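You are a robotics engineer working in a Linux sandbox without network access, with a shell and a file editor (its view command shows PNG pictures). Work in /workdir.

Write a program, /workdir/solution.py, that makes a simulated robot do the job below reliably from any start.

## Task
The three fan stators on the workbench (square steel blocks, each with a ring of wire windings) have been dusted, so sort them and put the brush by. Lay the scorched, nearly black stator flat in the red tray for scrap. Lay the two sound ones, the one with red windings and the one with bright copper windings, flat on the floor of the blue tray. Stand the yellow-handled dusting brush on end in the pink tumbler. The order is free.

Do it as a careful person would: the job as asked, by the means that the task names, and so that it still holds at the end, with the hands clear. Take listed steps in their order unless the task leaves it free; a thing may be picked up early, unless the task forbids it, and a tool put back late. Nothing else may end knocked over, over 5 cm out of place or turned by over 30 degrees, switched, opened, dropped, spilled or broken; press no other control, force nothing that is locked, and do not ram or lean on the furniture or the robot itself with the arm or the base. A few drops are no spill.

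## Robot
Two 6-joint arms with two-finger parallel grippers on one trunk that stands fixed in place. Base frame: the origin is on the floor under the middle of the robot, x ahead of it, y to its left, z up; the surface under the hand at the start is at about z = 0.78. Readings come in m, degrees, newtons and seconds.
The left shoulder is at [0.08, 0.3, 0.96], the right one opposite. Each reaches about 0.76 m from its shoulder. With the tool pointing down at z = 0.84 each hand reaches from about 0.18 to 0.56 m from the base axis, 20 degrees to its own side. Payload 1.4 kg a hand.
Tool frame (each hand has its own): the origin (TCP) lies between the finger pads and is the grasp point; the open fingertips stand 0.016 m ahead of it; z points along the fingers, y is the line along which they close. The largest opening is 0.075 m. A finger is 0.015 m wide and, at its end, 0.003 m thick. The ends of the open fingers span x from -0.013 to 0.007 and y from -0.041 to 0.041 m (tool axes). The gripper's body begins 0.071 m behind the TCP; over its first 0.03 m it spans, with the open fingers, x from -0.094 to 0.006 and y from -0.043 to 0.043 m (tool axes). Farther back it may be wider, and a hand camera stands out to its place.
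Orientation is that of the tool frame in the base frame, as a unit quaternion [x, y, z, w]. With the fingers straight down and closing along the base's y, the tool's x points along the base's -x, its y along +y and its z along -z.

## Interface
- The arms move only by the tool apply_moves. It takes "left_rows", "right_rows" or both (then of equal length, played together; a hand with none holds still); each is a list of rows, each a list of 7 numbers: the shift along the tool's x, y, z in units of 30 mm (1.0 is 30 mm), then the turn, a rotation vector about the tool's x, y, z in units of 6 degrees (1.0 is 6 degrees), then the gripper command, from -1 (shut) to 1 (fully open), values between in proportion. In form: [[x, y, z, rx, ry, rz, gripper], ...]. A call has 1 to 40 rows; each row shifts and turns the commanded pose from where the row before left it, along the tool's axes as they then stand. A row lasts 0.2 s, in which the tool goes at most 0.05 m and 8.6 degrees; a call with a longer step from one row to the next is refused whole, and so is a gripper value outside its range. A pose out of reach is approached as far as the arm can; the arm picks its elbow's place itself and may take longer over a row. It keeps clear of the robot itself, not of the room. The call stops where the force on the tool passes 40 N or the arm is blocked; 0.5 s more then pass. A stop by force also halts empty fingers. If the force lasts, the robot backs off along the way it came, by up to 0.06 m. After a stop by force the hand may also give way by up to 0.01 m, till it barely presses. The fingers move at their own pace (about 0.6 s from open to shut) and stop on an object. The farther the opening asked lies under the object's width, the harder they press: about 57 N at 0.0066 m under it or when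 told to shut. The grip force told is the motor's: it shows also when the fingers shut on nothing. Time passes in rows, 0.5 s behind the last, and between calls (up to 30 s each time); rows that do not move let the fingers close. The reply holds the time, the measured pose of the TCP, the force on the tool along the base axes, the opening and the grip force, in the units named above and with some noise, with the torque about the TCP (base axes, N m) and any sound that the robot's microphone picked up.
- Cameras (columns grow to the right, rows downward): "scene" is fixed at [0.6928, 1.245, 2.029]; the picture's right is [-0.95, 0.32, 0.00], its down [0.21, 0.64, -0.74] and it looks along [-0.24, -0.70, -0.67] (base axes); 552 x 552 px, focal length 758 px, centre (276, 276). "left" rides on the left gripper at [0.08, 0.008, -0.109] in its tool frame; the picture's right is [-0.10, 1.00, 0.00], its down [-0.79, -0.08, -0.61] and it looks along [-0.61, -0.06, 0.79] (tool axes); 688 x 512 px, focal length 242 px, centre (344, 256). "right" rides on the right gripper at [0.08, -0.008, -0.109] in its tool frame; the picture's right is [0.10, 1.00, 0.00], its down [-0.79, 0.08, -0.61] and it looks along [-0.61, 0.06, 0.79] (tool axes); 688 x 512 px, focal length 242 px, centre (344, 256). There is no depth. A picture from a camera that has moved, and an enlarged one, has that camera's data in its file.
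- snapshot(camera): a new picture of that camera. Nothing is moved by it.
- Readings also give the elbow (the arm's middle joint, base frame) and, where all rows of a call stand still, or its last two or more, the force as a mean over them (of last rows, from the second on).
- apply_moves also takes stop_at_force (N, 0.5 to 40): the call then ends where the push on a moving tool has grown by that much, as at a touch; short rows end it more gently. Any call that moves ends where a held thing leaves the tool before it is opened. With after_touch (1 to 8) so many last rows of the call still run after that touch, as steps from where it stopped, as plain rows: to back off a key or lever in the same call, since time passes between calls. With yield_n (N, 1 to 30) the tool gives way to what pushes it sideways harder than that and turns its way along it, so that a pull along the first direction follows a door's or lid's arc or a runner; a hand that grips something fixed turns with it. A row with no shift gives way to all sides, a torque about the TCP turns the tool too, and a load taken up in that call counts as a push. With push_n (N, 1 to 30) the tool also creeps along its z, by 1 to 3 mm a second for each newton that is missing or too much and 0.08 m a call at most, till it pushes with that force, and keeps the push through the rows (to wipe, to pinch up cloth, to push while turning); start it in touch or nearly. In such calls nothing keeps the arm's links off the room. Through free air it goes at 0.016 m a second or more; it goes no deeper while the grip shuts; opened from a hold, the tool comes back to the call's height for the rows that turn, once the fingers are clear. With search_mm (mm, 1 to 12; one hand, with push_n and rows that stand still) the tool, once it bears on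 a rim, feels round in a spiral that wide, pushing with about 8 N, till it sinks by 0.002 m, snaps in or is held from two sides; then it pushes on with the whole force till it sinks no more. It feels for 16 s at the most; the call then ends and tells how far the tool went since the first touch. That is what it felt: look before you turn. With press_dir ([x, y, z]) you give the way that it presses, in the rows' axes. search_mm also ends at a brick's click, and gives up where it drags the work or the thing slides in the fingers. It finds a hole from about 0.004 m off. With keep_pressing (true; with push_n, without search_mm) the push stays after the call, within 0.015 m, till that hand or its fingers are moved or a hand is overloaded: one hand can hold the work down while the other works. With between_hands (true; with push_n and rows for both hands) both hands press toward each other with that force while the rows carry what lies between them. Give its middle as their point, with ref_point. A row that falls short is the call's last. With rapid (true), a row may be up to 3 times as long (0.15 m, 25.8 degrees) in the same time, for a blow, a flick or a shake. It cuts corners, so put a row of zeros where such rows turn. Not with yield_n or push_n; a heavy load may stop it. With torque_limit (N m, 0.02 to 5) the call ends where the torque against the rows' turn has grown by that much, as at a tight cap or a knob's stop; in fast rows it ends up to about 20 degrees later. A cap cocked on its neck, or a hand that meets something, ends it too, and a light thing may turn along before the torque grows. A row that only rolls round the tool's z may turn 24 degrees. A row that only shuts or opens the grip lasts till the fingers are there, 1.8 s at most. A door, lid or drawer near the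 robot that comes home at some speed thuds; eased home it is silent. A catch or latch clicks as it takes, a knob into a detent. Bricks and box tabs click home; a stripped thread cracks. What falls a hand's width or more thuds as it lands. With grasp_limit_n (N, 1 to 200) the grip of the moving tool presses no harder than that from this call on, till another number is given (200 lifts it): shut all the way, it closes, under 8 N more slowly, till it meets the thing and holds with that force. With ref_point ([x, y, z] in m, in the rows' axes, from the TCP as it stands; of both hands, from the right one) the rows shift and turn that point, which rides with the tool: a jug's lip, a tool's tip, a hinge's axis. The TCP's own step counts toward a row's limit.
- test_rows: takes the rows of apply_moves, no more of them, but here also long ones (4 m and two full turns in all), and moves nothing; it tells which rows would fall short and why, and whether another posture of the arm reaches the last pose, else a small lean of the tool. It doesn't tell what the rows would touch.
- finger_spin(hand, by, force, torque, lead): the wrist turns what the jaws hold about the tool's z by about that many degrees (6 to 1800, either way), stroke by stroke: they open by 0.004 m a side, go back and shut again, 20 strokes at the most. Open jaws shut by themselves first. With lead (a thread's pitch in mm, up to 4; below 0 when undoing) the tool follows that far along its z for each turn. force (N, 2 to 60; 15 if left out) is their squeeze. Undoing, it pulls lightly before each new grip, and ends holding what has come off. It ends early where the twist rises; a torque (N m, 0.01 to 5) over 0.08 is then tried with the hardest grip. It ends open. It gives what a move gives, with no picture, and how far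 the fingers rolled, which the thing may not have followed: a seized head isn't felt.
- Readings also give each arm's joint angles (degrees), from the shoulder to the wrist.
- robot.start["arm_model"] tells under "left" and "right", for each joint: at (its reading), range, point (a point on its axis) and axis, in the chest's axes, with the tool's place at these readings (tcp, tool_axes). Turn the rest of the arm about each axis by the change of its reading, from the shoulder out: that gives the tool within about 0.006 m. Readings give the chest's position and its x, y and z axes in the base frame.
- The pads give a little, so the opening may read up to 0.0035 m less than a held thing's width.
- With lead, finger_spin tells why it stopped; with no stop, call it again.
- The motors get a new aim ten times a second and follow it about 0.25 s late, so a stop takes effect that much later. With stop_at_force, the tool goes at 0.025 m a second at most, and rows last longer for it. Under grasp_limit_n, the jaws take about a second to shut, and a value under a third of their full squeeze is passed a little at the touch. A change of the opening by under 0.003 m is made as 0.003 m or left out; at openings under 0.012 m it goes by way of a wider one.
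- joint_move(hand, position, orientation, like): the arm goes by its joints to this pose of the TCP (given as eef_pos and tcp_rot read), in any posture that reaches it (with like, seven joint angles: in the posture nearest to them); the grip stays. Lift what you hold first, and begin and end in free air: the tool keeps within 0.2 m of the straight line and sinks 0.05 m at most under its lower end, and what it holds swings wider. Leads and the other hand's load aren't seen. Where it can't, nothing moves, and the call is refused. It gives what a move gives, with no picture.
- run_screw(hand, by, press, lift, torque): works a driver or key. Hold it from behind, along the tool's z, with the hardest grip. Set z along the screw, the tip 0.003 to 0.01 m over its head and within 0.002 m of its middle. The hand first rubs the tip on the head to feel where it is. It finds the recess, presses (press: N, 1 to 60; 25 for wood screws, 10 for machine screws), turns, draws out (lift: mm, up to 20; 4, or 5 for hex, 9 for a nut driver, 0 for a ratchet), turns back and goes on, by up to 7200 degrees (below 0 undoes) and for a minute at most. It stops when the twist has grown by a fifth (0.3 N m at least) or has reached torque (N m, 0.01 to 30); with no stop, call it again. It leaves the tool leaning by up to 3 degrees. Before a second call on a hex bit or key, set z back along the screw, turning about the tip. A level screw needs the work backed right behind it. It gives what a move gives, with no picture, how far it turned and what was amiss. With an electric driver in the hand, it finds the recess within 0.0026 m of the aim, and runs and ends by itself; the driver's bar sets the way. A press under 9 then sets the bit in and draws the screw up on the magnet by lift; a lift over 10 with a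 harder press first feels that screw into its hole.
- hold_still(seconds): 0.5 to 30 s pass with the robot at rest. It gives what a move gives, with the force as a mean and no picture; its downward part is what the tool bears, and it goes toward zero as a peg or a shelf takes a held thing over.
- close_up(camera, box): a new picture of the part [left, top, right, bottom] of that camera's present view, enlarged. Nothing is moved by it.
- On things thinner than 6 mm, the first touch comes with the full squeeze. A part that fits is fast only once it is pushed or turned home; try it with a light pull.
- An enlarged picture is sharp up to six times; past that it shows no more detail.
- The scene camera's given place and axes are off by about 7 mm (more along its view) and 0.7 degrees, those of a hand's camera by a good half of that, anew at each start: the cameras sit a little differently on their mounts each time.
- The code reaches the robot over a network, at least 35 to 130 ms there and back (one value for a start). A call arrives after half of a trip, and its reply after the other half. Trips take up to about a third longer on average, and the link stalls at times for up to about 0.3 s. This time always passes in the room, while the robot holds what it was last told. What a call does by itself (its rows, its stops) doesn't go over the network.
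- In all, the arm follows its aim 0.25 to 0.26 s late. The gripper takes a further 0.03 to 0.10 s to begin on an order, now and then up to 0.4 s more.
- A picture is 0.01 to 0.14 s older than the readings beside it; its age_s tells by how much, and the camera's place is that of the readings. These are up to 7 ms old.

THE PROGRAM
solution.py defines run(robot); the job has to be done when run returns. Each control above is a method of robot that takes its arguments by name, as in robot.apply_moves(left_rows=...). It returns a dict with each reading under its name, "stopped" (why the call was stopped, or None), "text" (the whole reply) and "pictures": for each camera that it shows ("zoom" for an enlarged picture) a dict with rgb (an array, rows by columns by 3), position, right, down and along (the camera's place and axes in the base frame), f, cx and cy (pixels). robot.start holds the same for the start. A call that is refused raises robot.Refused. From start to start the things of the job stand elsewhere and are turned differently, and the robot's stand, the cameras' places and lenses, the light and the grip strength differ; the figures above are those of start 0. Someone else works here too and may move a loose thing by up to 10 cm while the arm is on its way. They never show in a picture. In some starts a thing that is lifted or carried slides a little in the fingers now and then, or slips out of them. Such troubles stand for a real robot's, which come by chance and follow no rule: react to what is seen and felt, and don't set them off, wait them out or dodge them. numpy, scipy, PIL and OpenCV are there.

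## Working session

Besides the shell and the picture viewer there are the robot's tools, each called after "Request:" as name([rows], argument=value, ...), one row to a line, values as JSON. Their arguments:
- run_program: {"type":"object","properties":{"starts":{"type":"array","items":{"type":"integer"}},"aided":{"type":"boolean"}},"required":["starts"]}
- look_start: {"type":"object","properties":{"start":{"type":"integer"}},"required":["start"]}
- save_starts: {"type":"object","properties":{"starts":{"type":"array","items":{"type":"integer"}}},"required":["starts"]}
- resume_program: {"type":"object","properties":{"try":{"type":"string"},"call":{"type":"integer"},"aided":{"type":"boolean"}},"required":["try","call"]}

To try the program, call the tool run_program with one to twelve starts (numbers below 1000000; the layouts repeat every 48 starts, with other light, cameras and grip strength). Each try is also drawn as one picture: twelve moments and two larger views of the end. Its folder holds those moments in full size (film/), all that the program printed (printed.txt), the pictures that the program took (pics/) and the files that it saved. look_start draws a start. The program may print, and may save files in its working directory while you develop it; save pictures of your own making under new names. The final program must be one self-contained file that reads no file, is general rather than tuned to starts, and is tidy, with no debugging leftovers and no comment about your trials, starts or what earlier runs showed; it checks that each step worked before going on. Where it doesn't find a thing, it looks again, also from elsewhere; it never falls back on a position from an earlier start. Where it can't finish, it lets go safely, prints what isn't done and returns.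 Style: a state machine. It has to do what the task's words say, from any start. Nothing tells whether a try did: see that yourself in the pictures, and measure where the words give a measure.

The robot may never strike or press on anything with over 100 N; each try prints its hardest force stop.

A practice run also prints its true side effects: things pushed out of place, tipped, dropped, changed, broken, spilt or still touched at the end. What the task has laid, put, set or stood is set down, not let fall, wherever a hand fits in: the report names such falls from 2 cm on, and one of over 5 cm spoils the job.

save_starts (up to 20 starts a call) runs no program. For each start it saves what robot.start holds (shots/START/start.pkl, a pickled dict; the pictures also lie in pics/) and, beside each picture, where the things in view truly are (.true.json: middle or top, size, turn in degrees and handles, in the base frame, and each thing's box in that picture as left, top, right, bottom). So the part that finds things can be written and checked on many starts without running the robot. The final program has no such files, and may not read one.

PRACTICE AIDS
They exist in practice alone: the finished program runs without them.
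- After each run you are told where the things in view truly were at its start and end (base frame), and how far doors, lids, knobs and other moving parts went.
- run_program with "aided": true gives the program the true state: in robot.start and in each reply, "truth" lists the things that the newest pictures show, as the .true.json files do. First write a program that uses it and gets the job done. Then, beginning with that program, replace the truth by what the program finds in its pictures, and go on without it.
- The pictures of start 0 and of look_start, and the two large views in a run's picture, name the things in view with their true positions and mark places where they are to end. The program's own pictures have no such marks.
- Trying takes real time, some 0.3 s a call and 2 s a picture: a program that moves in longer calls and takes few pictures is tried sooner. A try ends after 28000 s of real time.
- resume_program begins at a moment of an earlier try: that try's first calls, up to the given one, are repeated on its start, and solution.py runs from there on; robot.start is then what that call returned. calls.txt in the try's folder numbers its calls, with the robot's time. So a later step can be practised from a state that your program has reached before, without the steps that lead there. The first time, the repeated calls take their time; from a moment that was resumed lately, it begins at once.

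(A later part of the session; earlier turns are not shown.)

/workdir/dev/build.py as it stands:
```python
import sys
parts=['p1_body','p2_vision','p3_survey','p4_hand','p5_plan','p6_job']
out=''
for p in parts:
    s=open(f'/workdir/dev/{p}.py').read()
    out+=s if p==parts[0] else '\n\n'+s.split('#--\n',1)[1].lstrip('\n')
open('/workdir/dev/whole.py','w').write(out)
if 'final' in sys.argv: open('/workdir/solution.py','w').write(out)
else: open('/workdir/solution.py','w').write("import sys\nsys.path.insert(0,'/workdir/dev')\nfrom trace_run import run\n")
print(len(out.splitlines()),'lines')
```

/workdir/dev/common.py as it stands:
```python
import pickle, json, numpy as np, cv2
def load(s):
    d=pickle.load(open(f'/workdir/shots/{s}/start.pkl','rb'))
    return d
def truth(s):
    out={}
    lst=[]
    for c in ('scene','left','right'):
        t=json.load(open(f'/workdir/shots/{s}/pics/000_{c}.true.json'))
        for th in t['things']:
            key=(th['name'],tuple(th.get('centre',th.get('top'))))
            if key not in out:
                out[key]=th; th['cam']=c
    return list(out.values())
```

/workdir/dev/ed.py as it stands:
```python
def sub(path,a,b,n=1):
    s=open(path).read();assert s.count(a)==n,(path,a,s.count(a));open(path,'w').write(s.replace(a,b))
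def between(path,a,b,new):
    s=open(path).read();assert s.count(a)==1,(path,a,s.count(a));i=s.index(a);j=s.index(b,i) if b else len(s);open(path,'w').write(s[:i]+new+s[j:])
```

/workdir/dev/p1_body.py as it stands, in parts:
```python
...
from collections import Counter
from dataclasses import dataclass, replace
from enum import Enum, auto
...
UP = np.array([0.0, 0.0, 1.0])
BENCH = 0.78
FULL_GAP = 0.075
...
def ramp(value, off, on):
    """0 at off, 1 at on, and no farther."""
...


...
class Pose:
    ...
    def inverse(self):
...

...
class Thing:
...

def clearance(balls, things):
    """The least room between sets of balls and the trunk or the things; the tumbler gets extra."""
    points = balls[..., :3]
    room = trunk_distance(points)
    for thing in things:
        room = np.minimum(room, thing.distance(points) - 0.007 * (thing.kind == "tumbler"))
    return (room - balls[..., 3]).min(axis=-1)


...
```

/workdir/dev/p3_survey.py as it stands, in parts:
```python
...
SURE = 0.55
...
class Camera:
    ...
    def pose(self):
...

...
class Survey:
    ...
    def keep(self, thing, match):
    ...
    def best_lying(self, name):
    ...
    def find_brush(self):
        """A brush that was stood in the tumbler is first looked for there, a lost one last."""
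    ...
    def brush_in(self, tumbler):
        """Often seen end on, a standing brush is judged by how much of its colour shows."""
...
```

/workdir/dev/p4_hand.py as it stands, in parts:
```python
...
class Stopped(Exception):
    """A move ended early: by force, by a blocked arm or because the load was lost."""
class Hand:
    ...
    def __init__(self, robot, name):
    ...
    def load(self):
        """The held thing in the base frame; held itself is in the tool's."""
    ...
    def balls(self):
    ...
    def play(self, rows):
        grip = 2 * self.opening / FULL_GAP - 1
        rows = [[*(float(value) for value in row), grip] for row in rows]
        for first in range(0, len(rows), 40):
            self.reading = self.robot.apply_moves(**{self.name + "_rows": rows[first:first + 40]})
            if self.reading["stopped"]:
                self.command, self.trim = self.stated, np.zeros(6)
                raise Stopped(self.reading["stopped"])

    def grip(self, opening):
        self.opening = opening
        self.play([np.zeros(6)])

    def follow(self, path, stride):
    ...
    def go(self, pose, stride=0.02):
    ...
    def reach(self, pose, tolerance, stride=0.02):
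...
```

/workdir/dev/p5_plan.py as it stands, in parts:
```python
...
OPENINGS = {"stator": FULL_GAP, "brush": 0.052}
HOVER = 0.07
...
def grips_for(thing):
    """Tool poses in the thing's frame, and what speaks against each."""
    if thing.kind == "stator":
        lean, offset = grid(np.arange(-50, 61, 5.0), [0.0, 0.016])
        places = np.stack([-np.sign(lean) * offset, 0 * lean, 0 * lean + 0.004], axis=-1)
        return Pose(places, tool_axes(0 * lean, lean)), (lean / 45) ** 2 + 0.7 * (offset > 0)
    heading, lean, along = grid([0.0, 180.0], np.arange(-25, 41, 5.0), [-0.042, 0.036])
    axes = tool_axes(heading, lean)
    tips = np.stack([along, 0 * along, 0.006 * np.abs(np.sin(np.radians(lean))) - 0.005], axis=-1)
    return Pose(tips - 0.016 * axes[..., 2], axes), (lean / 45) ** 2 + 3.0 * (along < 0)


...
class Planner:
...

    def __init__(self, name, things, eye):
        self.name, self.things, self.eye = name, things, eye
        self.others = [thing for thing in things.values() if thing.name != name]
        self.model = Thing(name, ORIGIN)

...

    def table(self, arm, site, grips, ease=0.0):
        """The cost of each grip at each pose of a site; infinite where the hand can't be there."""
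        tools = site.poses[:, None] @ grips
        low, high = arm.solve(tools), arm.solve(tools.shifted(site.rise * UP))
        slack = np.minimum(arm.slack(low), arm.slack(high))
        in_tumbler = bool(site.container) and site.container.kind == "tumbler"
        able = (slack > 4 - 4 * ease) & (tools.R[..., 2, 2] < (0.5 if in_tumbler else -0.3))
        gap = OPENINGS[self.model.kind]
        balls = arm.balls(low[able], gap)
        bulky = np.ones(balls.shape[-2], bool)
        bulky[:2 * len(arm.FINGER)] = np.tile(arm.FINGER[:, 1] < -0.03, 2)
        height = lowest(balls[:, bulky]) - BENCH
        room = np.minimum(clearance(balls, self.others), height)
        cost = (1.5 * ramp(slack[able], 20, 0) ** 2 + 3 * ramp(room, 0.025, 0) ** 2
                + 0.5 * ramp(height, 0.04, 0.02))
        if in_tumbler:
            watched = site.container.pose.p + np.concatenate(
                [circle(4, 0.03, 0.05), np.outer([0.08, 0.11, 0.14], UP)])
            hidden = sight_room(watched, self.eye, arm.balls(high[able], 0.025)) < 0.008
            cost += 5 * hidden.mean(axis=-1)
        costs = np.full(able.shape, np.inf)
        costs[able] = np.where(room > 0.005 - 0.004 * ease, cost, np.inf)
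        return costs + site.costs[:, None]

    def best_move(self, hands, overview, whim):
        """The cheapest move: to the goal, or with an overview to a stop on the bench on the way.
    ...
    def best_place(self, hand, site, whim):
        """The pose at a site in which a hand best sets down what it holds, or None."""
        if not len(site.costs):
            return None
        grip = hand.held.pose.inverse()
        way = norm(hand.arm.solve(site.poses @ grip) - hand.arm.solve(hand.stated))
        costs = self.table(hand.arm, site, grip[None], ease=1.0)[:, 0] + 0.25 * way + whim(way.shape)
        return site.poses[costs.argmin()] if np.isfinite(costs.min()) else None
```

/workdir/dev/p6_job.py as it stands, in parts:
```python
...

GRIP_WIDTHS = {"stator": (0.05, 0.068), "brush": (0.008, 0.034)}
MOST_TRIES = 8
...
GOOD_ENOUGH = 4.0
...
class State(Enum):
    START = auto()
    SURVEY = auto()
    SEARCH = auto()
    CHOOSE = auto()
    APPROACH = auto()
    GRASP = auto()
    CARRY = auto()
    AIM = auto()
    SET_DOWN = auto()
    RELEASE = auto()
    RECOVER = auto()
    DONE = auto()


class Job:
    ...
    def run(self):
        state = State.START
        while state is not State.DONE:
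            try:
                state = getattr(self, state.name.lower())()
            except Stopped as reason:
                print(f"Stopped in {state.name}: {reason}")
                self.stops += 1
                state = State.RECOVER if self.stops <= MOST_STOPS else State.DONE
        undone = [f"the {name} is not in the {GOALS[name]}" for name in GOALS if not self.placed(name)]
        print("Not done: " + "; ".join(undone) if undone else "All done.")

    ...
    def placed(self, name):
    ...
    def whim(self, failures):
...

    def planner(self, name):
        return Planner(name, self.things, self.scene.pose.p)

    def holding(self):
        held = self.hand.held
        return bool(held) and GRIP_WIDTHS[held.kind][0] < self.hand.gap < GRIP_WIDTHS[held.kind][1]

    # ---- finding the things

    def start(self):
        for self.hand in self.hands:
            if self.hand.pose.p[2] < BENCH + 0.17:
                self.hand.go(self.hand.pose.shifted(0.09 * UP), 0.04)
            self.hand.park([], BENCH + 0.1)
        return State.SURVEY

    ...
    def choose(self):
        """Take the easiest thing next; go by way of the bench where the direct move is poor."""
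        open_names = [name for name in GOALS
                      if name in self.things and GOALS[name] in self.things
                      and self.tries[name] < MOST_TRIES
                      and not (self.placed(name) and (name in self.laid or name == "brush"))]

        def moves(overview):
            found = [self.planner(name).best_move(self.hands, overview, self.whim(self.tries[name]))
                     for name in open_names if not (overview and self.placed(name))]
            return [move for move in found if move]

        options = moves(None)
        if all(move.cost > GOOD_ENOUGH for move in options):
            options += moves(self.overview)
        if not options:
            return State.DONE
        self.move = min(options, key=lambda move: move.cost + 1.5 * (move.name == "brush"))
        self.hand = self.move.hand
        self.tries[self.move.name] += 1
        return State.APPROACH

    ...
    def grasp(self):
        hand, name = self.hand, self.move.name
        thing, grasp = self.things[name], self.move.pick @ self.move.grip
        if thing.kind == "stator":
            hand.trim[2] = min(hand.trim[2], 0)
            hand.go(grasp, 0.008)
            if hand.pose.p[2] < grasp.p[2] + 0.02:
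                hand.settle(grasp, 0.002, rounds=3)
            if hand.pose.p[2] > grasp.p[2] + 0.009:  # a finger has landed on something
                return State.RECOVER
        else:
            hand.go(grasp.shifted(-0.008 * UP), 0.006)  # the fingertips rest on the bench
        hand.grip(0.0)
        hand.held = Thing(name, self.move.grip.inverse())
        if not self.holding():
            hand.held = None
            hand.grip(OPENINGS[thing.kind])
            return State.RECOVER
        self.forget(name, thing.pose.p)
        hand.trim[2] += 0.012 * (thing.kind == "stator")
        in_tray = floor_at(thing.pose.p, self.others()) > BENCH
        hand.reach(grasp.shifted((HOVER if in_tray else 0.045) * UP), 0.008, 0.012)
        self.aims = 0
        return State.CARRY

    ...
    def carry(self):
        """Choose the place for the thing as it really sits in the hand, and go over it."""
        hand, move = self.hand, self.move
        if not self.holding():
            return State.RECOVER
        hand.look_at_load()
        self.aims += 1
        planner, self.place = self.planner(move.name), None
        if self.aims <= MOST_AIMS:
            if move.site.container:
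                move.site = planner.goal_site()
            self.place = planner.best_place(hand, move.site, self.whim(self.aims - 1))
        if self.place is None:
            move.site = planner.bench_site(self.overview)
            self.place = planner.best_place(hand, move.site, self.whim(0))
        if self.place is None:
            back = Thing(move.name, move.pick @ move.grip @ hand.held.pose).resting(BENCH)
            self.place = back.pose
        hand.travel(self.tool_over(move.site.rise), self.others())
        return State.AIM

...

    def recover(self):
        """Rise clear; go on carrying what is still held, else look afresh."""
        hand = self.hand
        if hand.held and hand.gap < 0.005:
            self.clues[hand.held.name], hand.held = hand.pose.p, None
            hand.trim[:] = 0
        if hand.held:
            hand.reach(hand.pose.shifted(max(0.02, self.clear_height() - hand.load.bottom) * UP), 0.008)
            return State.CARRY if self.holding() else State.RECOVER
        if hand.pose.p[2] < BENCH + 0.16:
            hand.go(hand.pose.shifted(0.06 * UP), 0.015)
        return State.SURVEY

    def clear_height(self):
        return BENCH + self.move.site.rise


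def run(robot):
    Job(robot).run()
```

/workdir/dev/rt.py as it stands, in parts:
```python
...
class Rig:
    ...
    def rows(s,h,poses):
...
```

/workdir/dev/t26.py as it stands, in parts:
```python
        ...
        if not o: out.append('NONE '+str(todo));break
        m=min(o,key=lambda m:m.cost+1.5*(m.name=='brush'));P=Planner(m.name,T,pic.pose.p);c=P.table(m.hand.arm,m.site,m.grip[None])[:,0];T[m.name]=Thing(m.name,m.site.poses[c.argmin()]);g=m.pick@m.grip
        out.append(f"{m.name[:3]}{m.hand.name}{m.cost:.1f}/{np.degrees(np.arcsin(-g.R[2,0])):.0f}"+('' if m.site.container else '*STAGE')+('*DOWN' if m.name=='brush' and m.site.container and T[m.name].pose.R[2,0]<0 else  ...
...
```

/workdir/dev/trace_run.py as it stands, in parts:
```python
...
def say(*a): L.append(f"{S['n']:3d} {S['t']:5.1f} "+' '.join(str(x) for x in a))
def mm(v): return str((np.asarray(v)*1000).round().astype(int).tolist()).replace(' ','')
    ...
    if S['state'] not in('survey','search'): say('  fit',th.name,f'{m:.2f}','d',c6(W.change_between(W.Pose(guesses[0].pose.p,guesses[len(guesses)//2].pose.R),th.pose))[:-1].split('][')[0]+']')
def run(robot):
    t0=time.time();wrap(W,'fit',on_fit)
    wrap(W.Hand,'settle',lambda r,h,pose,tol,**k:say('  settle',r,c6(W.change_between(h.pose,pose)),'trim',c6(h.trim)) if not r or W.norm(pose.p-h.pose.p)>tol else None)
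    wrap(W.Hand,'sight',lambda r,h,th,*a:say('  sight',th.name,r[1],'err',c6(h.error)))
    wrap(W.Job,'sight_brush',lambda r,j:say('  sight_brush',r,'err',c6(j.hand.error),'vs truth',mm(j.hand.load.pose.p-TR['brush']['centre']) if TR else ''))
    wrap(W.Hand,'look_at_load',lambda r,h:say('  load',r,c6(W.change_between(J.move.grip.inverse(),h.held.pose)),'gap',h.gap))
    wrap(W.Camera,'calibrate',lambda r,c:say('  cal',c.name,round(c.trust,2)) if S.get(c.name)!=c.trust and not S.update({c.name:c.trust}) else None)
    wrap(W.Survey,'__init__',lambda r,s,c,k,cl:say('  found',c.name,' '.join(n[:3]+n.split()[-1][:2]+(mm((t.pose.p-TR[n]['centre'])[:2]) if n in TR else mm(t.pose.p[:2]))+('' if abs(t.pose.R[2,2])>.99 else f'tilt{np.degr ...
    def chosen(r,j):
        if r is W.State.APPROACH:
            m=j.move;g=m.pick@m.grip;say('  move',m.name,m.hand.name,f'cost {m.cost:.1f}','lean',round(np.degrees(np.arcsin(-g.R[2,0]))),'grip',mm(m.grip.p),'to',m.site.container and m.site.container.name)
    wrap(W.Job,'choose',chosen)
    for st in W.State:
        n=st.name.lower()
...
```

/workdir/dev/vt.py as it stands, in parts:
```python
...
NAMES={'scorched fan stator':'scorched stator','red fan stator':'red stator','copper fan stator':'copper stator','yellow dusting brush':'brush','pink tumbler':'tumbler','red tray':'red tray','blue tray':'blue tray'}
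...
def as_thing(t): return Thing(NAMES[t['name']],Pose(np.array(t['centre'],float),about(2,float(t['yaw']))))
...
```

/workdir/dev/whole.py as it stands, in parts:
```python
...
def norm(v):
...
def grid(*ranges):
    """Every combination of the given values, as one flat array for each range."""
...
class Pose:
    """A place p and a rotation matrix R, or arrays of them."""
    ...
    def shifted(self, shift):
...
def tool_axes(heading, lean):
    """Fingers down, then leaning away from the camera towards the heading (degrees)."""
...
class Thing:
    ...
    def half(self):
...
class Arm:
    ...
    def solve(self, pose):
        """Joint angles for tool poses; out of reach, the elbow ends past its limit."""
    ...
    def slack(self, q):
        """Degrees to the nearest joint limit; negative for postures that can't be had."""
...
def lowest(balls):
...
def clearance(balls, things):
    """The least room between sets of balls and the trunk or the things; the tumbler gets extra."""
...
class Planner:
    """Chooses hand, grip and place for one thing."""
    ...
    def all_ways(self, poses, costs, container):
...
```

```bash
cd /workdir/dev; python3 - <<'E'
from ed import *
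between('p3_survey.py','    def find_brush(self):','    def brush_in','''    def find_brush(self):
        """Unless it plainly lies on the bench, a stood or lost brush may be in the tumbler."""
        tumbler = self.found.get("tumbler", self.known.get("tumbler"))
        lying, match = self.best_lying("brush")
        self.keep(lying, match)
        if "brush" in self.known:
            doubtful = abs(self.known["brush"].pose.R[2, 0]) > 0.8 and match < 0.7
        else:
            doubtful = "brush" in self.clues and match < SURE
        if tumbler and doubtful:
            self.keep(*self.brush_in(tumbler))

''')
E
cat > t34.py <<'E'
from vt import *
from common import *
for s,name in((37,'red stator'),(44,'copper stator'),(8,'red stator'),(15,'red stator'),(23,'red stator'),(27,'red stator'),(45,'red stator')):
    T={NAMES[t['name']]:as_thing(t) for t in truth(s) if t['name'] in NAMES and 'centre' in t}
    if s not in (37,44): name=max(STATORS,key=lambda n:norm(np.abs(T[n].pose.p[:2])-[.06,.3]))
    pl=Planner(name,T,None);others=[t for t in T.values() if t.name not in GOALS]
    print(s,name,T[name].pose.p)
    for offs,skews in(([0,.016],[0]),([0,.016,.026],[0]),([0,.016,.026],[-10,0,10]),([0],np.arange(-45,45,5))):
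      lean,off,sk=grid(np.arange(20,66,2.5),offs,skews);ring=len(skews)>5
      ax=tool_axes(sk,lean);pl_=np.stack([-off,0*off,0*off+.004],-1)
      if ring: pl_=np.array([0,0,T[name].half[2]-.008])-.012*ax[...,2]
      grips=Pose(pl_,ax);st=pl.all_ways(T[name].pose[None],[0.],None);tools=st.poses[:,None]@grips;o=''
      for side in(1,-1):
        arm=Arm(side);q=arm.solve(tools);q2=arm.solve(tools.shifted(.07*UP));sl=np.minimum(arm.slack(q),arm.slack(q2));sl[tools.R[...,2,2]>0]=-99
        b=arm.balls(q,.075);room=np.minimum(clearance(b,others),lowest(b[...,24:,:])-BENCH);room[sl<2]=-1
        w,g=np.unravel_index(room.argmax(),room.shape)
        o+=f"  {side}: lean {lean[g]} off {off[g]} skew {sk[g]} slack {sl[w,g]:.0f} room {room[w,g]*1e3:.0f};" if room.max()>-1 else ''
      print('   ','ring' if ring else (len(offs),len(skews)),o)
E
python3 t34.py
```

```text
37 red stator [ 0.685 -0.065  0.799]
    (2, 1)   1: lean 62.5 off 0.016 skew 0 slack 8 room -14;  -1: lean 52.5 off 0.016 skew 0 slack 4 room -6;
    (3, 1)   1: lean 60.0 off 0.026 skew 0 slack 10 room -7;  -1: lean 50.0 off 0.026 skew 0 slack 3 room -1;
    (3, 3)   1: lean 57.5 off 0.026 skew 10 slack 3 room -1;  -1: lean 47.5 off 0.026 skew -10 slack 7 room 24;
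    ring   1: lean 62.5 off 0 skew 10 slack 2 room -1;  -1: lean 52.5 off 0 skew 35 slack 7 room 26;
44 copper stator [0.633 0.019 0.804]
    (2, 1)   1: lean 52.5 off 0.0 skew 0 slack 4 room -10;  -1: lean 47.5 off 0.0 skew 0 slack 7 room -8;
    (3, 1)   1: lean 52.5 off 0.0 skew 0 slack 4 room -10;  -1: lean 47.5 off 0.0 skew 0 slack 7 room -8;
    (3, 3)   1: lean 47.5 off 0.0 skew 10 slack 5 room -6;  -1: lean 47.5 off 0.0 skew -10 slack 2 room -5;
    ring   1: lean 45.0 off 0 skew -25 slack 3 room -6;  -1: lean 57.5 off 0 skew -45 slack 5 room 17;
8 copper stator [ 0.675 -0.042  0.804]
    (2, 1)   -1: lean 47.5 off 0.016 skew 0 slack 11 room 31;
    (3, 1)   -1: lean 45.0 off 0.026 skew 0 slack 11 room 37;
    (3, 3)   1: lean 62.5 off 0.026 skew 10 slack 4 room -9;  -1: lean 45.0 off 0.026 skew 10 slack 10 room 37;
    ring   1: lean 60.0 off 0 skew -35 slack 7 room 12;  -1: lean 50.0 off 0 skew -15 slack 2 room 43;
15 red stator [ 0.677 -0.236  0.799]
    (2, 1)   -1: lean 45.0 off 0.016 skew 0 slack 3 room 29;
    (3, 1)   -1: lean 45.0 off 0.016 skew 0 slack 3 room 29;
    (3, 3)   -1: lean 45.0 off 0.0 skew -10 slack 4 room 31;
    ring   -1: lean 37.5 off 0 skew -35 slack 2 room 41;
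23 copper stator [ 0.678 -0.04   0.804]
    (2, 1)   -1: lean 50.0 off 0.016 skew 0 slack 9 room 23;
    (3, 1)   1: lean 65.0 off 0.026 skew 0 slack 6 room -15;  -1: lean 47.5 off 0.026 skew 0 slack 9 room 25;
    (3, 3)   1: lean 60.0 off 0.026 skew -10 slack 8 room -2;  -1: lean 47.5 off 0.026 skew 0 slack 9 room 25;
    ring   1: lean 60.0 off 0 skew -20 slack 5 room 9;  -1: lean 50.0 off 0 skew 30 slack 3 room 38;
27 copper stator [ 0.643 -0.071  0.804]
    (2, 1)   1: lean 52.5 off 0.016 skew 0 slack 6 room 18;  -1: lean 50.0 off 0.016 skew 0 slack 5 room 24;
    (3, 1)   1: lean 50.0 off 0.026 skew 0 slack 6 room 24;  -1: lean 47.5 off 0.026 skew 0 slack 5 room 31;
    (3, 3)   1: lean 50.0 off 0.026 skew 0 slack 6 room 24;  -1: lean 42.5 off 0.026 skew -10 slack 7 room 44;
    ring   1: lean 55.0 off 0 skew 0 slack 5 room 29;  -1: lean 40.0 off 0 skew -30 slack 3 room 64;
45 copper stator [ 0.568 -0.018  0.804]
    (2, 1)   1: lean 37.5 off 0.016 skew 0 slack 14 room -5;  -1: lean 50.0 off 0.016 skew 0 slack 3 room 24;
    (3, 1)   1: lean 60.0 off 0.026 skew 0 slack 53 room -2;  -1: lean 50.0 off 0.016 skew 0 slack 3 room 24;
    (3, 3)   1: lean 57.5 off 0.026 skew 10 slack 43 room 2;  -1: lean 40.0 off 0.026 skew -10 slack 9 room 44;
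    ring   1: lean 60.0 off 0 skew 25 slack 13 room 14;  -1: lean 47.5 off 0 skew -5 slack 6 room 46;
```

```bash
cd /workdir/dev; python3 - <<'E'
from ed import *
between('p5_plan.py','    if thing.kind == "stator":\n        lean, offset','    heading, lean, along','''    if thing.kind == "stator":
        lean, offset, skew = grid(np.arange(-50, 61, 5.0), [0.0, 0.016, 0.025], [-10.0, 0.0, 10.0])
        against = (lean / 45) ** 2 + (offset / 0.019) ** 2 + 2.0 * (skew != 0)
        places = np.stack([-np.sign(lean) * offset, 0 * lean, 0 * lean + 0.004], axis=-1)
        useful = (offset < 0.02) & (skew == 0) | (lean >= 40) & (lean <= 50)
        return Pose(places, tool_axes(skew, lean))[useful], against[useful]
''')
sub('p5_plan.py','3.0 * (along < 0)','4.5 * (along < 0)')
sub('p5_plan.py','''    def __init__(self, name, things, eye):
        self.name, self.things, self.eye = name, things, eye
''','''    def __init__(self, name, things, eye, tight=False):
        self.name, self.things, self.eye = name, things, eye
        self.tight = tight  # whether next to no room will do
''')
sub('p5_plan.py','def table(self, arm, site, grips, ease=0.0):','def table(self, arm, site, grips):')
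sub('p5_plan.py','(slack > 4 - 4 * ease)','(slack > (0 if self.tight else 4))')
sub('p5_plan.py','''        room = np.minimum(clearance(balls, self.others), height)
        cost = (1.5 * ramp(slack[able], 20, 0) ** 2 + 3 * ramp(room, 0.025, 0) ** 2
''','''        room = np.minimum(clearance(balls, self.others, 0.0 if self.tight else 0.007), height)
        cost = (1.5 * ramp(slack[able], 20, 0) ** 2 + 3 * ramp(room, 0.025, 0) ** 2
''')
sub('p5_plan.py','room > 0.005 - 0.004 * ease','room > (0 if self.tight else 0.005)')
sub('p5_plan.py','grip[None], ease=1.0)','grip[None])')
sub('p1_body.py','''def clearance(balls, things):
    """The least room between sets of balls and the trunk or the things; the tumbler gets extra."""''','''def clearance(balls, things, berth=0.007):
    """The least room between sets of balls and the trunk or the things; the tumbler gets a berth."""''')
sub('p1_body.py','- 0.007 * (thing.kind == "tumbler")','- berth * (thing.kind == "tumbler")')
sub('p6_job.py','''    def planner(self, name):
        return Planner(name, self.things, self.scene.pose.p)
''','''    def planner(self, name, tight):
        return Planner(name, self.things, self.scene.pose.p, tight)
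''')
between('p6_job.py','        def moves(overview):','        self.move = min(','''        options = []
        for tight, overview in ((False, None), (False, self.overview), (True, None), (True, self.overview)):
            if options and (tight or min(move.cost for move in options) < GOOD_ENOUGH):
                break
            moves = [self.planner(name, tight).best_move(self.hands, overview, self.whim(self.tries[name]))
                     for name in open_names if not (overview and self.placed(name))]
            options += [move for move in moves if move]
        if not options:
            return State.DONE
''')
sub('p6_job.py','planner, self.place = self.planner(move.name), None','planner, self.place = self.planner(move.name, tight=True), None')
between('p6_job.py','    def holding(self):','    # ---- finding','''    def holding(self):
        return bool(self.hand.held) and self.hand.gap > 0.005

''')
sub('p6_job.py','''        hand.held = Thing(name, self.move.grip.inverse())
        if not self.holding():
            hand.held = None
            hand.grip(OPENINGS[thing.kind])
            return State.RECOVER
''','''        narrowest, widest = GRIP_WIDTHS[thing.kind]
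        if not narrowest < hand.gap < widest:
            hand.grip(OPENINGS[thing.kind])
            return State.RECOVER
        hand.held = Thing(name, self.move.grip.inverse())
''')
sub('p6_job.py','"stator": (0.05, 0.068)','"stator": (0.05, 0.07)')
between('p6_job.py','    def recover(self):','def run(robot)','''    def recover(self):
        """Rise clear; go on carrying what is still held, else look afresh."""
        hand = self.hand
        if self.holding():
            lack = BENCH + self.move.site.rise - hand.load.bottom
            hand.reach(hand.pose.shifted(max(0.02, lack) * UP), 0.008)
            return State.CARRY
        if hand.held:
            self.clues[hand.held.name], hand.held = hand.pose.p, None
            hand.trim[:] = 0
        if hand.pose.p[2] < BENCH + 0.16:
            hand.go(hand.pose.shifted(0.06 * UP), 0.015)
        return State.SURVEY

    def give_up(self):
        """Lower what is held till it rests, let go and rise clear."""
        hand = self.hand
        if self.holding():
            with suppress(Stopped):
                hand.go(hand.pose.shifted((BENCH - hand.load.bottom) * UP), 0.008)
        with suppress(Stopped):
            hand.grip(FULL_GAP)
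            hand.go(hand.pose.shifted(HOVER * UP), 0.015)
        return State.DONE


''')
sub('p6_job.py','else State.DONE\n        undone','else State.GIVE_UP\n        undone')
sub('p6_job.py','    RECOVER = auto()\n','    RECOVER = auto()\n    GIVE_UP = auto()\n')
sub('p1_body.py','from dataclasses','from contextlib import suppress\nfrom dataclasses')
sub('p4_hand.py','''            self.reading = self.robot.apply_moves(**{self.name + "_rows": rows[first:first + 40]})
            if self.reading["stopped"]:
                self.command, self.trim = self.stated, np.zeros(6)
                raise Stopped(self.reading["stopped"])
''','''            try:
                self.reading = self.robot.apply_moves(**{self.name + "_rows": rows[first:first + 40]})
                reason = self.reading["stopped"]
            except self.robot.Refused as refusal:
                reason = str(refusal)
            if reason:
                self.command, self.trim = self.stated, np.zeros(6)
                raise Stopped(reason)
''')
sub('trace_run.py',"'grip',mm(m.grip.p),","'grip',mm(m.grip.p),'skew',round(np.degrees(np.arcsin(m.grip.R[0,1]))),")
sub('trace_run.py',"say('  load',r,","say('  load',True,")
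E
python3 build.py
```

```text
1599 lines
```

Request:
run_program(starts=[133,140,106,119], aided=true)

```text
start 133: the program ran to its end; ended at 378 s after 318 calls; force stops 0; side effects: none; picture: runs/012_start133/film.png
truly, at the start (base frame, m): scorched fan stator middle [0.435, 0.163, 0.802], turned 13.0 degrees; red tray top [0.492, 0.326, 0.783], turned 38.0 degrees; red fan stator middle [0.685, -0.065, 0.799], turned 52.0 degrees; blue tray top [0.502, -0.17, 0.783], turned -27.0 degrees; copper fan stator middle [0.653, 0.08, 0.804], turned -10.0 degrees; yellow dusting brush middle [0.476, 0.089, 0.785], turned -177.0 degrees; pink tumbler middle [0.671, 0.177, 0.829], turned 171.0 degrees; red tray middle [0.492, 0.326, 0.805], turned 38.0 degrees; blue tray middle [0.502, -0.17, 0.794], turned -27.0 degrees; stator bolt middle [0.667, 0.45, 0.783], turned -130.0 degrees; fan rotor middle [0.717, 0.351, 0.796], turned -70.0 degrees; fan regulator board middle [0.73, -0.275, 0.788], turned -86.0 degrees; stator bolt middle [0.735, 0.483, 0.783], turned -60.0 degrees
truly, at the end (base frame, m): scorched fan stator middle [0.494, 0.324, 0.805], turned 39.0 degrees; red tray top [0.492, 0.326, 0.783], turned 38.0 degrees; red fan stator middle [0.685, -0.065, 0.799], turned 52.0 degrees; blue tray top [0.502, -0.173, 0.783], turned -29.0 degrees; copper fan stator middle [0.469, -0.163, 0.806], turned -28.0 degrees; yellow dusting brush middle [0.653, 0.175, 0.862], turned -171.0 degrees; pink tumbler middle [0.671, 0.177, 0.829], turned 171.0 degrees
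truly, parts that move: test key slides from 0 (shut) to 2 (open) mm: -0 at the start, -0 to -0 on the way, -0 at the end; tester power key slides from 0 (shut) to 2 (open) mm: -0 at the start, -0 to -0 on the way, -0 at the end; bench scale tare button slides from 0 (shut) to 2 (open) mm: -0 at the start, -0 to -0 on the way, -0 at the end
Stopped in APPROACH: stopped in row 2 (right hand): the arm was blocked; the commanded pose is now the measured one
Stopped in APPROACH: stopped in row 2 (right hand): the arm was blocked; the commanded pose is now the measured one
Not done: the red stator is not in the blue tray
calls 318 t 374.6 real 318 tries {'scorched stator': 1, 'copper stator': 1, 'brush': 2, 'red stator': 8}

start 140: the program ran to its end; ended at 357 s after 431 calls; force stops 0; side effects: copper fan stator was let fall 4 cm into its place; picture: runs/012_start140/film.png
truly, at the start (base frame, m): scorched fan stator middle [0.433, 0.161, 0.802], turned 15.0 degrees; red tray top [0.403, 0.341, 0.783], turned -18.0 degrees; red fan stator middle [0.626, -0.16, 0.799], turned -152.0 degrees; blue tray top [0.458, -0.343, 0.783], turned -121.0 degrees; copper fan stator middle [0.633, 0.019, 0.804], turned 114.0 degrees; yellow dusting brush middle [0.396, -0.057, 0.785], turned 63.0 degrees; pink tumbler middle [0.533, 0.062, 0.829], turned -154.0 degrees; red tray middle [0.403, 0.341, 0.805], turned -18.0 degrees; blue tray middle [0.458, -0.343, 0.794], turned -121.0 degrees; stator bolt middle [0.567, 0.35, 0.783], turned -130.0 degrees; fan rotor middle [0.617, 0.251, 0.796], turned -70.0 degrees; fan regulator board middle [0.63, -0.375, 0.788], turned -86.0 degrees; stator bolt middle [0.635, 0.383, 0.783], turned -60.0 degrees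; stator bolt middle [0.613, 0.447, 0.783], turned 20.0 degrees; fan capacitor middle [0.6, 0.54, 0.787], turned -30.0 degrees; hank of copper wire middle [0.765, -0.145, 0.786], turned -80.0 degrees
truly, at the end (base frame, m): scorched fan stator middle [0.412, 0.344, 0.805], turned 27.0 degrees; red tray top [0.403, 0.341, 0.783], turned -18.0 degrees; red fan stator middle [0.437, -0.378, 0.802], turned -119.0 degrees; blue tray top [0.458, -0.343, 0.783], turned -121.0 degrees; copper fan stator middle [0.759, 0.058, 0.804], turned 96.0 degrees; yellow dusting brush middle [0.537, 0.055, 0.858], turned -50.0 degrees; pink tumbler middle [0.53, 0.065, 0.829], turned -153.0 degrees; red tray middle [0.403, 0.341, 0.805], turned -18.0 degrees; blue tray middle [0.458, -0.343, 0.794], turned -121.0 degrees
truly, parts that move: test key slides from 0 (shut) to 2 (open) mm: -0 at the start, -0 to -0 on the way, -0 at the end; tester power key slides from 0 (shut) to 2 (open) mm: -0 at the start, -0 to -0 on the way, -0 at the end; bench scale tare button slides from 0 (shut) to 2 (open) mm: -0 at the start, -0 to -0 on the way, -0 at the end
Stopped in GRASP: stopped in row 4 (right hand): the held thing left the tool; the commanded pose is now the measured one
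Not done: the copper stator is not in the blue tray
calls 431 t 357.3 real 446 tries {'scorched stator': 1, 'red stator': 2, 'brush': 1, 'copper stator': 3}

start 106: the program ran to its end; ended at 330 s after 319 calls; force stops 0; side effects: none; picture: runs/012_start106/film.png
truly, at the start (base frame, m): scorched fan stator middle [0.228, -0.199, 0.802], turned 53.0 degrees; red tray top [0.43, -0.136, 0.783], turned -140.0 degrees; red fan stator middle [0.243, -0.425, 0.799], turned -28.0 degrees; blue tray top [0.002, -0.497, 0.783], turned 30.0 degrees; copper fan stator middle [0.385, -0.425, 0.804], turned 93.0 degrees; yellow dusting brush middle [0.201, -0.283, 0.785], turned -41.0 degrees; pink tumbler middle [0.353, -0.268, 0.829], turned -166.0 degrees; red tray middle [0.43, -0.136, 0.805], turned -140.0 degrees; blue tray middle [0.002, -0.497, 0.794], turned 30.0 degrees; hank of copper wire middle [0.403, -0.608, 0.786], turned -125.0 degrees; fan rotor middle [0.578, -0.223, 0.796], turned -115.0 degrees; fan regulator board middle [0.145, -0.675, 0.788], turned -131.0 degrees; test key middle [0.537, -0.568, 0.832], slid to -0.0 (shut 0.0, open 0.002); stator bolt middle [0.613, -0.118, 0.783], turned -175.0 degrees; tester power key middle [0.573, -0.604, 0.832], slid to -0.0 (shut 0.0, open 0.002)
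truly, at the end (base frame, m): scorched fan stator middle [0.433, -0.141, 0.805], turned 41.0 degrees; red tray top [0.43, -0.136, 0.783], turned -140.0 degrees; red fan stator middle [0.042, -0.491, 0.802], turned 31.0 degrees; copper fan stator middle [-0.041, -0.523, 0.807], turned 29.0 degrees; yellow dusting brush middle [0.341, -0.272, 0.858], turned 177.0 degrees; pink tumbler middle [0.353, -0.268, 0.829], turned -166.0 degrees; fan regulator board middle [0.145, -0.675, 0.788], turned -131.0 degrees; blue tray middle [0.002, -0.497, 0.794], turned 30.0 degrees; hank of copper wire middle [0.403, -0.608, 0.786], turned -125.0 degrees; hank of burnt wire middle [0.368, -0.686, 0.786], turned -125.0 degrees; lead of the bench iron middle [0.195, -0.83, 0.786]; bench scale tare button middle [0.395, -0.756, 0.799], slid to -0.0 (shut 0.0, open 0.002); test key middle [0.538, -0.568, 0.832], slid to -0.0 (shut 0.0, open 0.002); station power key middle [0.339, -0.905, 0.87], slid to -0.0 (shut 0.0, open 0.002); blue soldering iron middle [0.178, -0.949, 0.822], turned -45.0 degrees
truly, parts that move: test key slides from 0 (shut) to 2 (open) mm: -0 at the start, -0 to -0 on the way, -0 at the end; tester power key slides from 0 (shut) to 2 (open) mm: -0 at the start, -0 to -0 on the way, -0 at the end; bench scale tare button slides from 0 (shut) to 2 (open) mm: -0 at the start, -0 to -0 on the way, -0 at the end; station power key slides from 0 (shut) to 2 (open) mm: -0 at the start, -0 to -0 on the way, -0 at the end
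All done.
calls 319 t 325.9 real 403 tries {'red stator': 3, 'copper stator': 1, 'scorched stator': 1, 'brush': 1}

start 119: the program ran to its end; ended at 269 s after 233 calls; force stops 0; side effects: none; picture: runs/012_start119/film.png
truly, at the start (base frame, m): scorched fan stator middle [0.464, 0.141, 0.802], turned 148.0 degrees; red tray top [0.474, 0.342, 0.783], turned -122.0 degrees; red fan stator middle [0.588, -0.132, 0.799], turned -69.0 degrees; blue tray top [0.435, -0.209, 0.783], turned -88.0 degrees; copper fan stator middle [0.678, -0.04, 0.804], turned -85.0 degrees; yellow dusting brush middle [0.506, 0.005, 0.785], turned -41.0 degrees; pink tumbler middle [0.657, 0.081, 0.829], turned 65.0 degrees; red tray middle [0.474, 0.342, 0.805], turned -122.0 degrees; blue tray middle [0.435, -0.209, 0.794], turned -88.0 degrees; stator bolt middle [0.617, 0.4, 0.783], turned -130.0 degrees; fan rotor middle [0.667, 0.301, 0.796], turned -70.0 degrees; fan regulator board middle [0.68, -0.325, 0.788], turned -86.0 degrees; fan capacitor middle [0.65, 0.59, 0.787], turned -30.0 degrees; lead of the bench iron middle [0.825, -0.399, 0.786]
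truly, at the end (base frame, m): scorched fan stator middle [0.476, 0.341, 0.805], turned -166.0 degrees; red tray top [0.474, 0.342, 0.783], turned -122.0 degrees; red fan stator middle [0.437, -0.168, 0.802], turned 1.0 degrees; blue tray top [0.435, -0.209, 0.783], turned -88.0 degrees; copper fan stator middle [0.442, -0.255, 0.806], turned -1.0 degrees; yellow dusting brush middle [0.647, 0.093, 0.86], turned 171.0 degrees; pink tumbler middle [0.657, 0.081, 0.829], turned 65.0 degrees
truly, parts that move: test key slides from 0 (shut) to 2 (open) mm: -0 at the start, -0 to -0 on the way, -0 at the end; tester power key slides from 0 (shut) to 2 (open) mm: -0 at the start, -0 to -0 on the way, -0 at the end; bench scale tare button slides from 0 (shut) to 2 (open) mm: -0 at the start, -0 to -0 on the way, -0 at the end
All done.
calls 233 t 266.4 real 229 tries {'scorched stator': 2, 'red stator': 1, 'copper stator': 1, 'brush': 3}
```

```bash
cd /workdir/dev; python3 brief.py '012*'
```

```text
== 012_start106
 14found7s:blutr[8,36]
14 red stator right cost 0.2 lean 0 grip [0,0,4] skew 0 to blue tray | 24CAR 29fit:blue0.24 29sightF:blue 29CAR 34fit:blue0.25 34sightF:blue 34CAR 39fit:blue0.27 39sightF:blue 39CAR 44fit:blue0.28 44sightF:blue 44CAR 49fit:blue0.24 49sightF:blue 49CAR REL[0,-9,4]
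68 copper stator right cost 0.2 lean 0 grip [0,0,4] skew 0 to blue tray | 81CAR REL[-6,-3,2]
106 scorched stator right cost 0.7 lean 10 grip [0,0,4] skew 0 to red tray | 116CAR REL[5,1,1]
136 red stator right cost 2.0 lean 20 grip [0,0,4] skew 0 to blue tray | 151CAR 158fit:blue0.4 158sightF:blue 158CAR 163fit:blue0.43 163sightF:blue 163CAR 168fit:blue0.36 168sightF:blue 168CAR 182REC 183CAR 197REC 198CAR REL[-7,-7,11]
216 red stator right cost 2.0 lean 15 grip [0,0,4] skew 0 to blue tray | 234CAR 239load[2,0,14][0,-19,0]gap0.0597 241CAR 242load[2,0,14][0,-19,0]gap0.0597 245load[2,0,14][0,-19,0]gap0.0597 250load[2,0,14][0,-19,0]gap0.0597 REL[2,0,1]
269 brush right cost 0.6 lean -15 grip [40,0,12] skew 0 to tumbler | 283CAR sb:T[-5,24,0][-7,9,-7] sb:T[-3,24,0][-6,8,-8] REL[8,-11,7] 319found6s:
== 012_start119

13 scorched stator left cost 0.5 lean 0 grip [0,0,4] skew 0 to red tray | 17fit:scorched0.04 17sightF:scorched 17REC
29 scorched stator left cost 0.6 lean 20 grip [0,0,4] skew 0 to red tray | 43CAR REL[4,-2,1]
65 red stator right cost 0.7 lean 30 grip [0,0,4] skew 0 to blue tray | 76CAR REL[4,-1,1]
98 copper stator right cost 4.0 lean 50 grip [-16,0,4] skew 0 to blue tray | 115CAR REL[6,-7,2]
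137 brush left cost 2.3 lean 30 grip [28,0,12] skew 0 to None | 152REC
162 brush left cost 2.3 lean 30 grip [28,0,12] skew 0 to None | 175CAR REL[-1,-4,2]
192 brush left cost 0.9 lean 0 grip [36,0,11] skew 0 to tumbler | 203CAR sb:T[-9,-13,0][2,-8,-5] sb:T[-9,-12,0][1,-6,-6] REL[0,6,6]
== 012_start133

14 scorched stator left cost 0.5 lean 5 grip [0,0,4] skew 0 to red tray | 27CAR REL[3,-1,1]
49 copper stator left cost 4.9 lean 45 grip [-25,0,4] skew 0 to blue tray | 61CAR REL[5,-11,3]
84 brush left cost 2.7 lean 25 grip [43,0,12] skew 0 to None | 96CAR REL[-9,-4,5]
115 brush left cost 0.8 lean -10 grip [39,0,12] skew 0 to tumbler | 126CAR sb:T[4,-1,0][7,2,-5] REL[-6,-1,6] 152found7s:brubr[3,-10]tilt83
152 red stator right cost 8.1 lean 50 grip [-16,0,4] skew 10 to blue tray | 159<STOP stopped in row 2 (right hand): the arm was blocked; the commanded> 159REC 171found7s:brubr[0,-11]tilt74
171 red stator right cost 8.0 lean 50 grip [-16,0,4] skew 10 to blue tray | 180settleF[11,4,-3][0,0,0] 180REC
192 red stator right cost 8.4 lean 50 grip [-16,0,4] skew 10 to blue tray | 199<STOP stopped in row 2 (right hand): the arm was blocked; the commanded> 199REC
211 red stator right cost 8.6 lean 50 grip [-16,0,4] skew 10 to blue tray | 220settleF[5,1,-9][0,0,0] 220REC 232found7s:brubr[0,-10]tilt71
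232 red stator right cost 8.7 lean 50 grip [-16,0,4] skew 10 to None | 242settleF[1,4,-14][-1,5,0] 242REC
254 red stator right cost 8.0 lean 50 grip [-16,0,4] skew 10 to blue tray | 263settleF[0,1,-28][-2,3,0] 263REC 275found7s:brubr[3,-10]tilt84
275 red stator right cost 8.4 lean 50 grip [-16,0,4] skew 10 to blue tray | 285settleF[10,1,-7][0,2,-1] 285REC 297found7s:brubr[0,-10]tilt75
297 red stator right cost 8.8 lean 50 grip [-16,0,4] skew 10 to blue tray | 306settleF[17,3,-18][1,4,0] 306REC
== 012_start140

13 scorched stator left cost 0.6 lean 25 grip [0,0,4] skew 0 to red tray | 24CAR REL[5,2,0]
46 red stator right cost 0.9 lean 35 grip [0,0,4] skew 0 to blue tray | 50fit:red0.1 50sightF:red 50REC
61 red stator right cost 2.2 lean 45 grip [0,0,4] skew 0 to blue tray | 74CAR REL[-3,-1,1]
100 brush left cost 1.1 lean 35 grip [45,0,12] skew 0 to tumbler | 109CAR sb:T[-2,9,0][0,6,-7] 124fit:tumbler0.45 124REC 125CAR sb:T[-1,8,0][0,5,-7] 138fit:tumbler0.45 138REC 139CAR sb:T[-2,9,0][-1,5,-7] 151fit:tumbler0.45 REL[1,-3,4] 167found6s:brubr[5,10]tilt74
167 copper stator right cost 8.9 lean 50 grip [0,0,4] skew 10 to blue tray | 186<STOP stopped in row 4 (right hand): the held thing left the tool; the > 186REC 216found5s: 257found5l:blutr[-2,-15],scost[336,-280],copst[-328,-472],brubr[-12,15]tilt85
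258 copper stator right cost 3.0 lean 15 grip [0,0,4] skew 0 to blue tray | 262fit:copper0.3 262sightF:copper 262REC 277found5s: 289found2r: 330found6l:redst[9,-36],copst[-315,-423],scost[9,-657],brubr[0,11]tilt74
331 copper stator right cost 2.3 lean 5 grip [0,0,4] skew 0 to blue tray | 334fit:copper0.0 334sightF:copper 334REC 350found5s: 363found5r:tumtu[-36,-22],scost[579,-82],brubr[-33,-12]tilt74 404found5l:redst[-5,14],scost[28,-679],brubr[-1,12]tilt74 430found5r:tumtu[-43,-19],blutr[1,10],copst[-13,18],brubr[-41,-9]tilt74
```

```bash
cd /workdir/dev; awk '$1>=152 && $1<=181' ../runs/012_start133/trace.txt | grep -v "found\|SURVEY\|SEARCH\|CHOOSE" | cut -c1-130; python3 - <<'E'
import pickle,numpy as np
for r,a,b in(('012_start133',153,181),('012_start140',168,187)):
  print(r)
  for n,s,f,q in pickle.load(open(f'../runs/{r}/forces.pkl','rb')):
    if a<=n<=b and (s!='survey'): print(n,s[:4],np.round(f).astype(int),np.round(q).astype(int))
E
awk '$1>=167 && $1<=187' ../runs/012_start140/trace.txt | grep -v "found\|SURVEY\|SEARCH\|CHOOSE" | cut -c1-130
```

```text
152 179.9   move red stator right cost 8.1 lean 50 grip [-16,0,4] skew 10 to blue tray
152 179.9 APPROACH
154 189.5   cal right 1.13
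156 190.4   fit red stator 0.68 d [2,3,-14]
156 190.4   sight red stator True err [-12,-8,11][3,-7,3]
159 194.0   STOP stopped in row 2 (right hand): the arm was blocked; the commanded pose is now the measured one
159 194.0 RECOVER
171 201.3   move red stator right cost 8.0 lean 50 grip [-16,0,4] skew 10 to blue tray
171 201.3 APPROACH
173 211.9   settle True [2,4,-5][0,0,1] trim [0,0,0][0,0,0]
174 211.9   fit red stator 0.68 d [1,3,-14]
174 211.9   sight red stator True err [-11,-8,11][3,-7,4]
180 217.6   settle False [11,4,-3][0,0,0] trim [25,21,-12][-4,6,-4]
180 217.6 RECOVER
012_start133
153 appr [2 0 1] [ 16  63   0  43  27  71 -17]
155 appr [-2 -2  2] [ 16  63   0  43  27  71 -17]
157 appr [ 6  2 -2] [ 16  79   0  20  41  72 -16]
158 appr [ 7  2 -3] [ 16  80   0  18  42  73 -16]
159 appr [1 1 0] [ 16  78   0  16  40  73 -16]
160 reco [-5 -1  2] [ 16  76   0  17  40  73 -16]
172 appr [5 0 1] [ 16  62   0  46  25  71 -17]
173 appr [-3 -2  2] [ 16  62   0  46  25  71 -16]
175 appr [ 3  1 -4] [ 17  80   0  16  42  73 -15]
176 appr [ 1  0 -1] [ 17  81   0  14  42  73 -15]
177 appr [ 4  1 -4] [ 17  81   0  17  42  73 -15]
178 appr [ 4  1 -3] [ 17  80   0  16  42  73 -15]
179 appr [-5 -2  0] [ 17  78   0  18  40  74 -14]
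180 appr [ 6  2 -2] [ 17  78   0  20  40  74 -14]
181 reco [-4 -1 -2] [ 17  62   0  38  37  74 -15]
012_start140
168 appr [-3 -4  1] [ 31  63   0  43  25 103  10]
169 appr [-4 -3  1] [ 31  63   0  43  25 103  10]
170 appr [-6 -5  2] [ 31  63   0  43  24 103  11]
172 appr [0 0 3] [31 65  0 47 20 99 10]
173 appr [-12  -7   1] [31 65  0 47 19 99  9]
174 appr [-6 -3  2] [31 65  0 48 18 99  9]
176 appr [-15  -8   1] [29 65  0 44 24 94  6]
177 appr [1 1 2] [29 66  0 44 22 95  6]
178 appr [-6 -5  0] [30 66  0 46 21 96  7]
179 appr [-12  -6  -1] [30 66  0 46 21 96  8]
180 appr [11  7 -1] [30 66  0 45 22 96  7]
181 gras [1 0 1] [30 67  0 48 16 97  7]
182 gras [-12  -7   2] [30 67  0 50 15 96  7]
183 gras [-8 -4  1] [30 68  0 49 15 96  7]
184 gras [-6 -3  0] [30 68  0 49 15 96  7]
185 gras [-11  -6  -6] [30 67  0 45 27 96  7]
186 gras [-5 -3 -1] [30 66  0 36 25 96  7]
187 reco [-4 -3 -1] [30 70  0 19 38 96  7]
167 172.2   move copper stator right cost 8.9 lean 50 grip [0,0,4] skew 10 to blue tray
167 172.2 APPROACH
170 183.8   settle True [-4,0,-8][-1,1,0] trim [-4,5,-8][0,1,0]
171 183.8   fit copper stator 0.62 d [0,4,4]
171 183.8   sight copper stator True err [-1,-3,-4][0,0,-4]
174 186.7   settle True [0,0,4][0,0,0] trim [-1,-2,-9][0,1,0]
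175 186.7   fit copper stator 0.54 d [0,-3,1]
175 186.7   sight copper stator True err [-1,0,-5][-1,-2,-6]
180 190.8   settle True [0,1,2][0,0,0] trim [0,2,6][0,-1,0]
180 190.8 GRASP
186 200.2   STOP stopped in row 4 (right hand): the held thing left the tool; the commanded pose is now the measured 
186 200.2 RECOVER
```

```bash
cd /workdir/dev; python3 fits.py 133:155-180:approach 140:168-186:approach 140:124:tumbler 106:7-14:blue 106:28-29:blue 106:157-158:blue
```

```text
11
```

View /workdir/view/a.png

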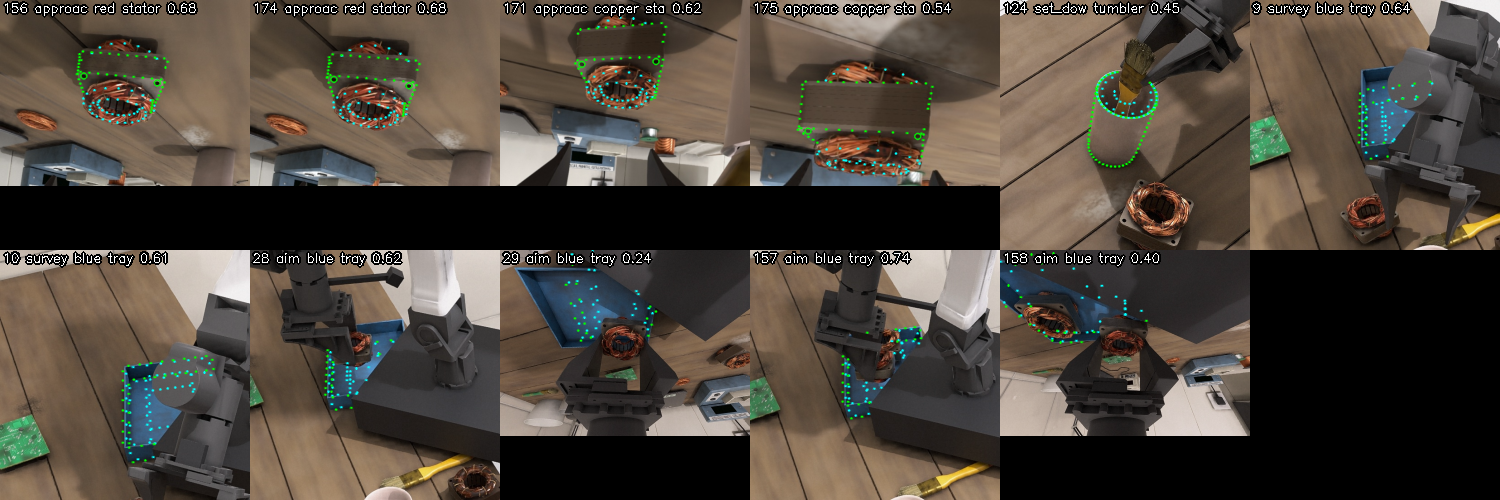

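```bash
cd /workdir/dev; python3 fits.py 140:175:approach 140:188-216:stator; ls ../runs/012_start140/pics | sed -n '1,4p'; awk '$1>=184 && $1<=192' ../runs/012_start140/calls.txt; awk '$1>=138 && $1<=153' ../runs/012_start119/trace.txt | cut -c1-120;  awk '$1>=168 && $1<=203' ../runs/012_start106/trace.txt | grep -v "load\|fit red" | cut -c1-120
```

```text
43
000_left.json
000_left.png
000_right.json
000_right.png
184 196.0 s apply_moves
185 198.0 s apply_moves
186 200.2 s apply_moves
187 201.8 s apply_moves
188 208.3 s apply_moves
189 208.3 s snapshot
190 208.4 s close_up
191 208.6 s close_up
192 208.7 s close_up
140 161.5   fit brush 0.86 d [-1,7,-2]
140 161.5   sight brush True err [3,-5,2][0,0,6]
143 164.7   settle True [0,-1,2][0,0,0] trim [-1,1,-8][0,1,0]
144 164.7   fit brush 0.89 d [3,0,-1]
144 164.7   sight brush True err [-1,-5,3][-1,-1,5]
149 168.9 GRASP
152 173.5 RECOVER
153 175.8 SURVEY
168 176.8   fit blue tray 0.36 d [-19,-6,14]
168 176.8   sight blue tray False err [0,0,0][0,0,0]
168 176.8 CARRY
170 180.6 AIM
172 180.6   fit blue tray 0.56 d [2,0,0]
173 180.6   fit blue tray 0.55 d [-14,-11,6]
173 180.6   sight blue tray True err [10,7,-1][0,-6,-4]
177 183.1   fit blue tray 0.58 d [1,0,0]
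178 183.1   fit blue tray 0.69 d [-3,2,1]
178 183.1   sight blue tray True err [13,4,-2][1,-5,-3]
180 185.4 SET_DOWN
182 187.9 RECOVER
183 189.3   settle True [0,-3,-10][0,0,0] trim [-2,-4,-5][-2,0,0]
183 189.3 CARRY
185 191.6 AIM
186 192.4   settle True [0,-2,-9][0,0,0] trim [1,-2,-12][-1,0,0]
188 192.4   fit blue tray 0.57 d [2,0,0]
189 192.4   fit blue tray 0.63 d [-15,-8,8]
189 192.4   sight blue tray True err [12,3,-4][0,-4,-5]
191 194.9   settle True [-1,-1,-3][-1,0,0] trim [-5,-7,-12][-1,2,1]
193 194.9   fit blue tray 0.63 d [1,0,0]
194 194.9   fit blue tray 0.71 d [-1,-1,-1]
194 194.9   sight blue tray True err [10,6,-2][0,-6,-2]
195 196.3   settle True [0,-2,-3][0,0,0] trim [-5,-7,-12][-1,2,1]
195 196.3 SET_DOWN
196 197.8   settle True [-1,2,-6][0,0,0] trim [-5,-7,-12][-1,2,1]
197 199.2 RECOVER
198 200.6   settle True [0,-1,-8][-1,0,0] trim [-5,-7,-5][-1,2,1]
198 200.6 CARRY
200 209.7 AIM
201 210.9 SET_DOWN
203 213.5   settle True [2,0,-8][0,0,0] trim [-15,17,-12][1,0,1]
```

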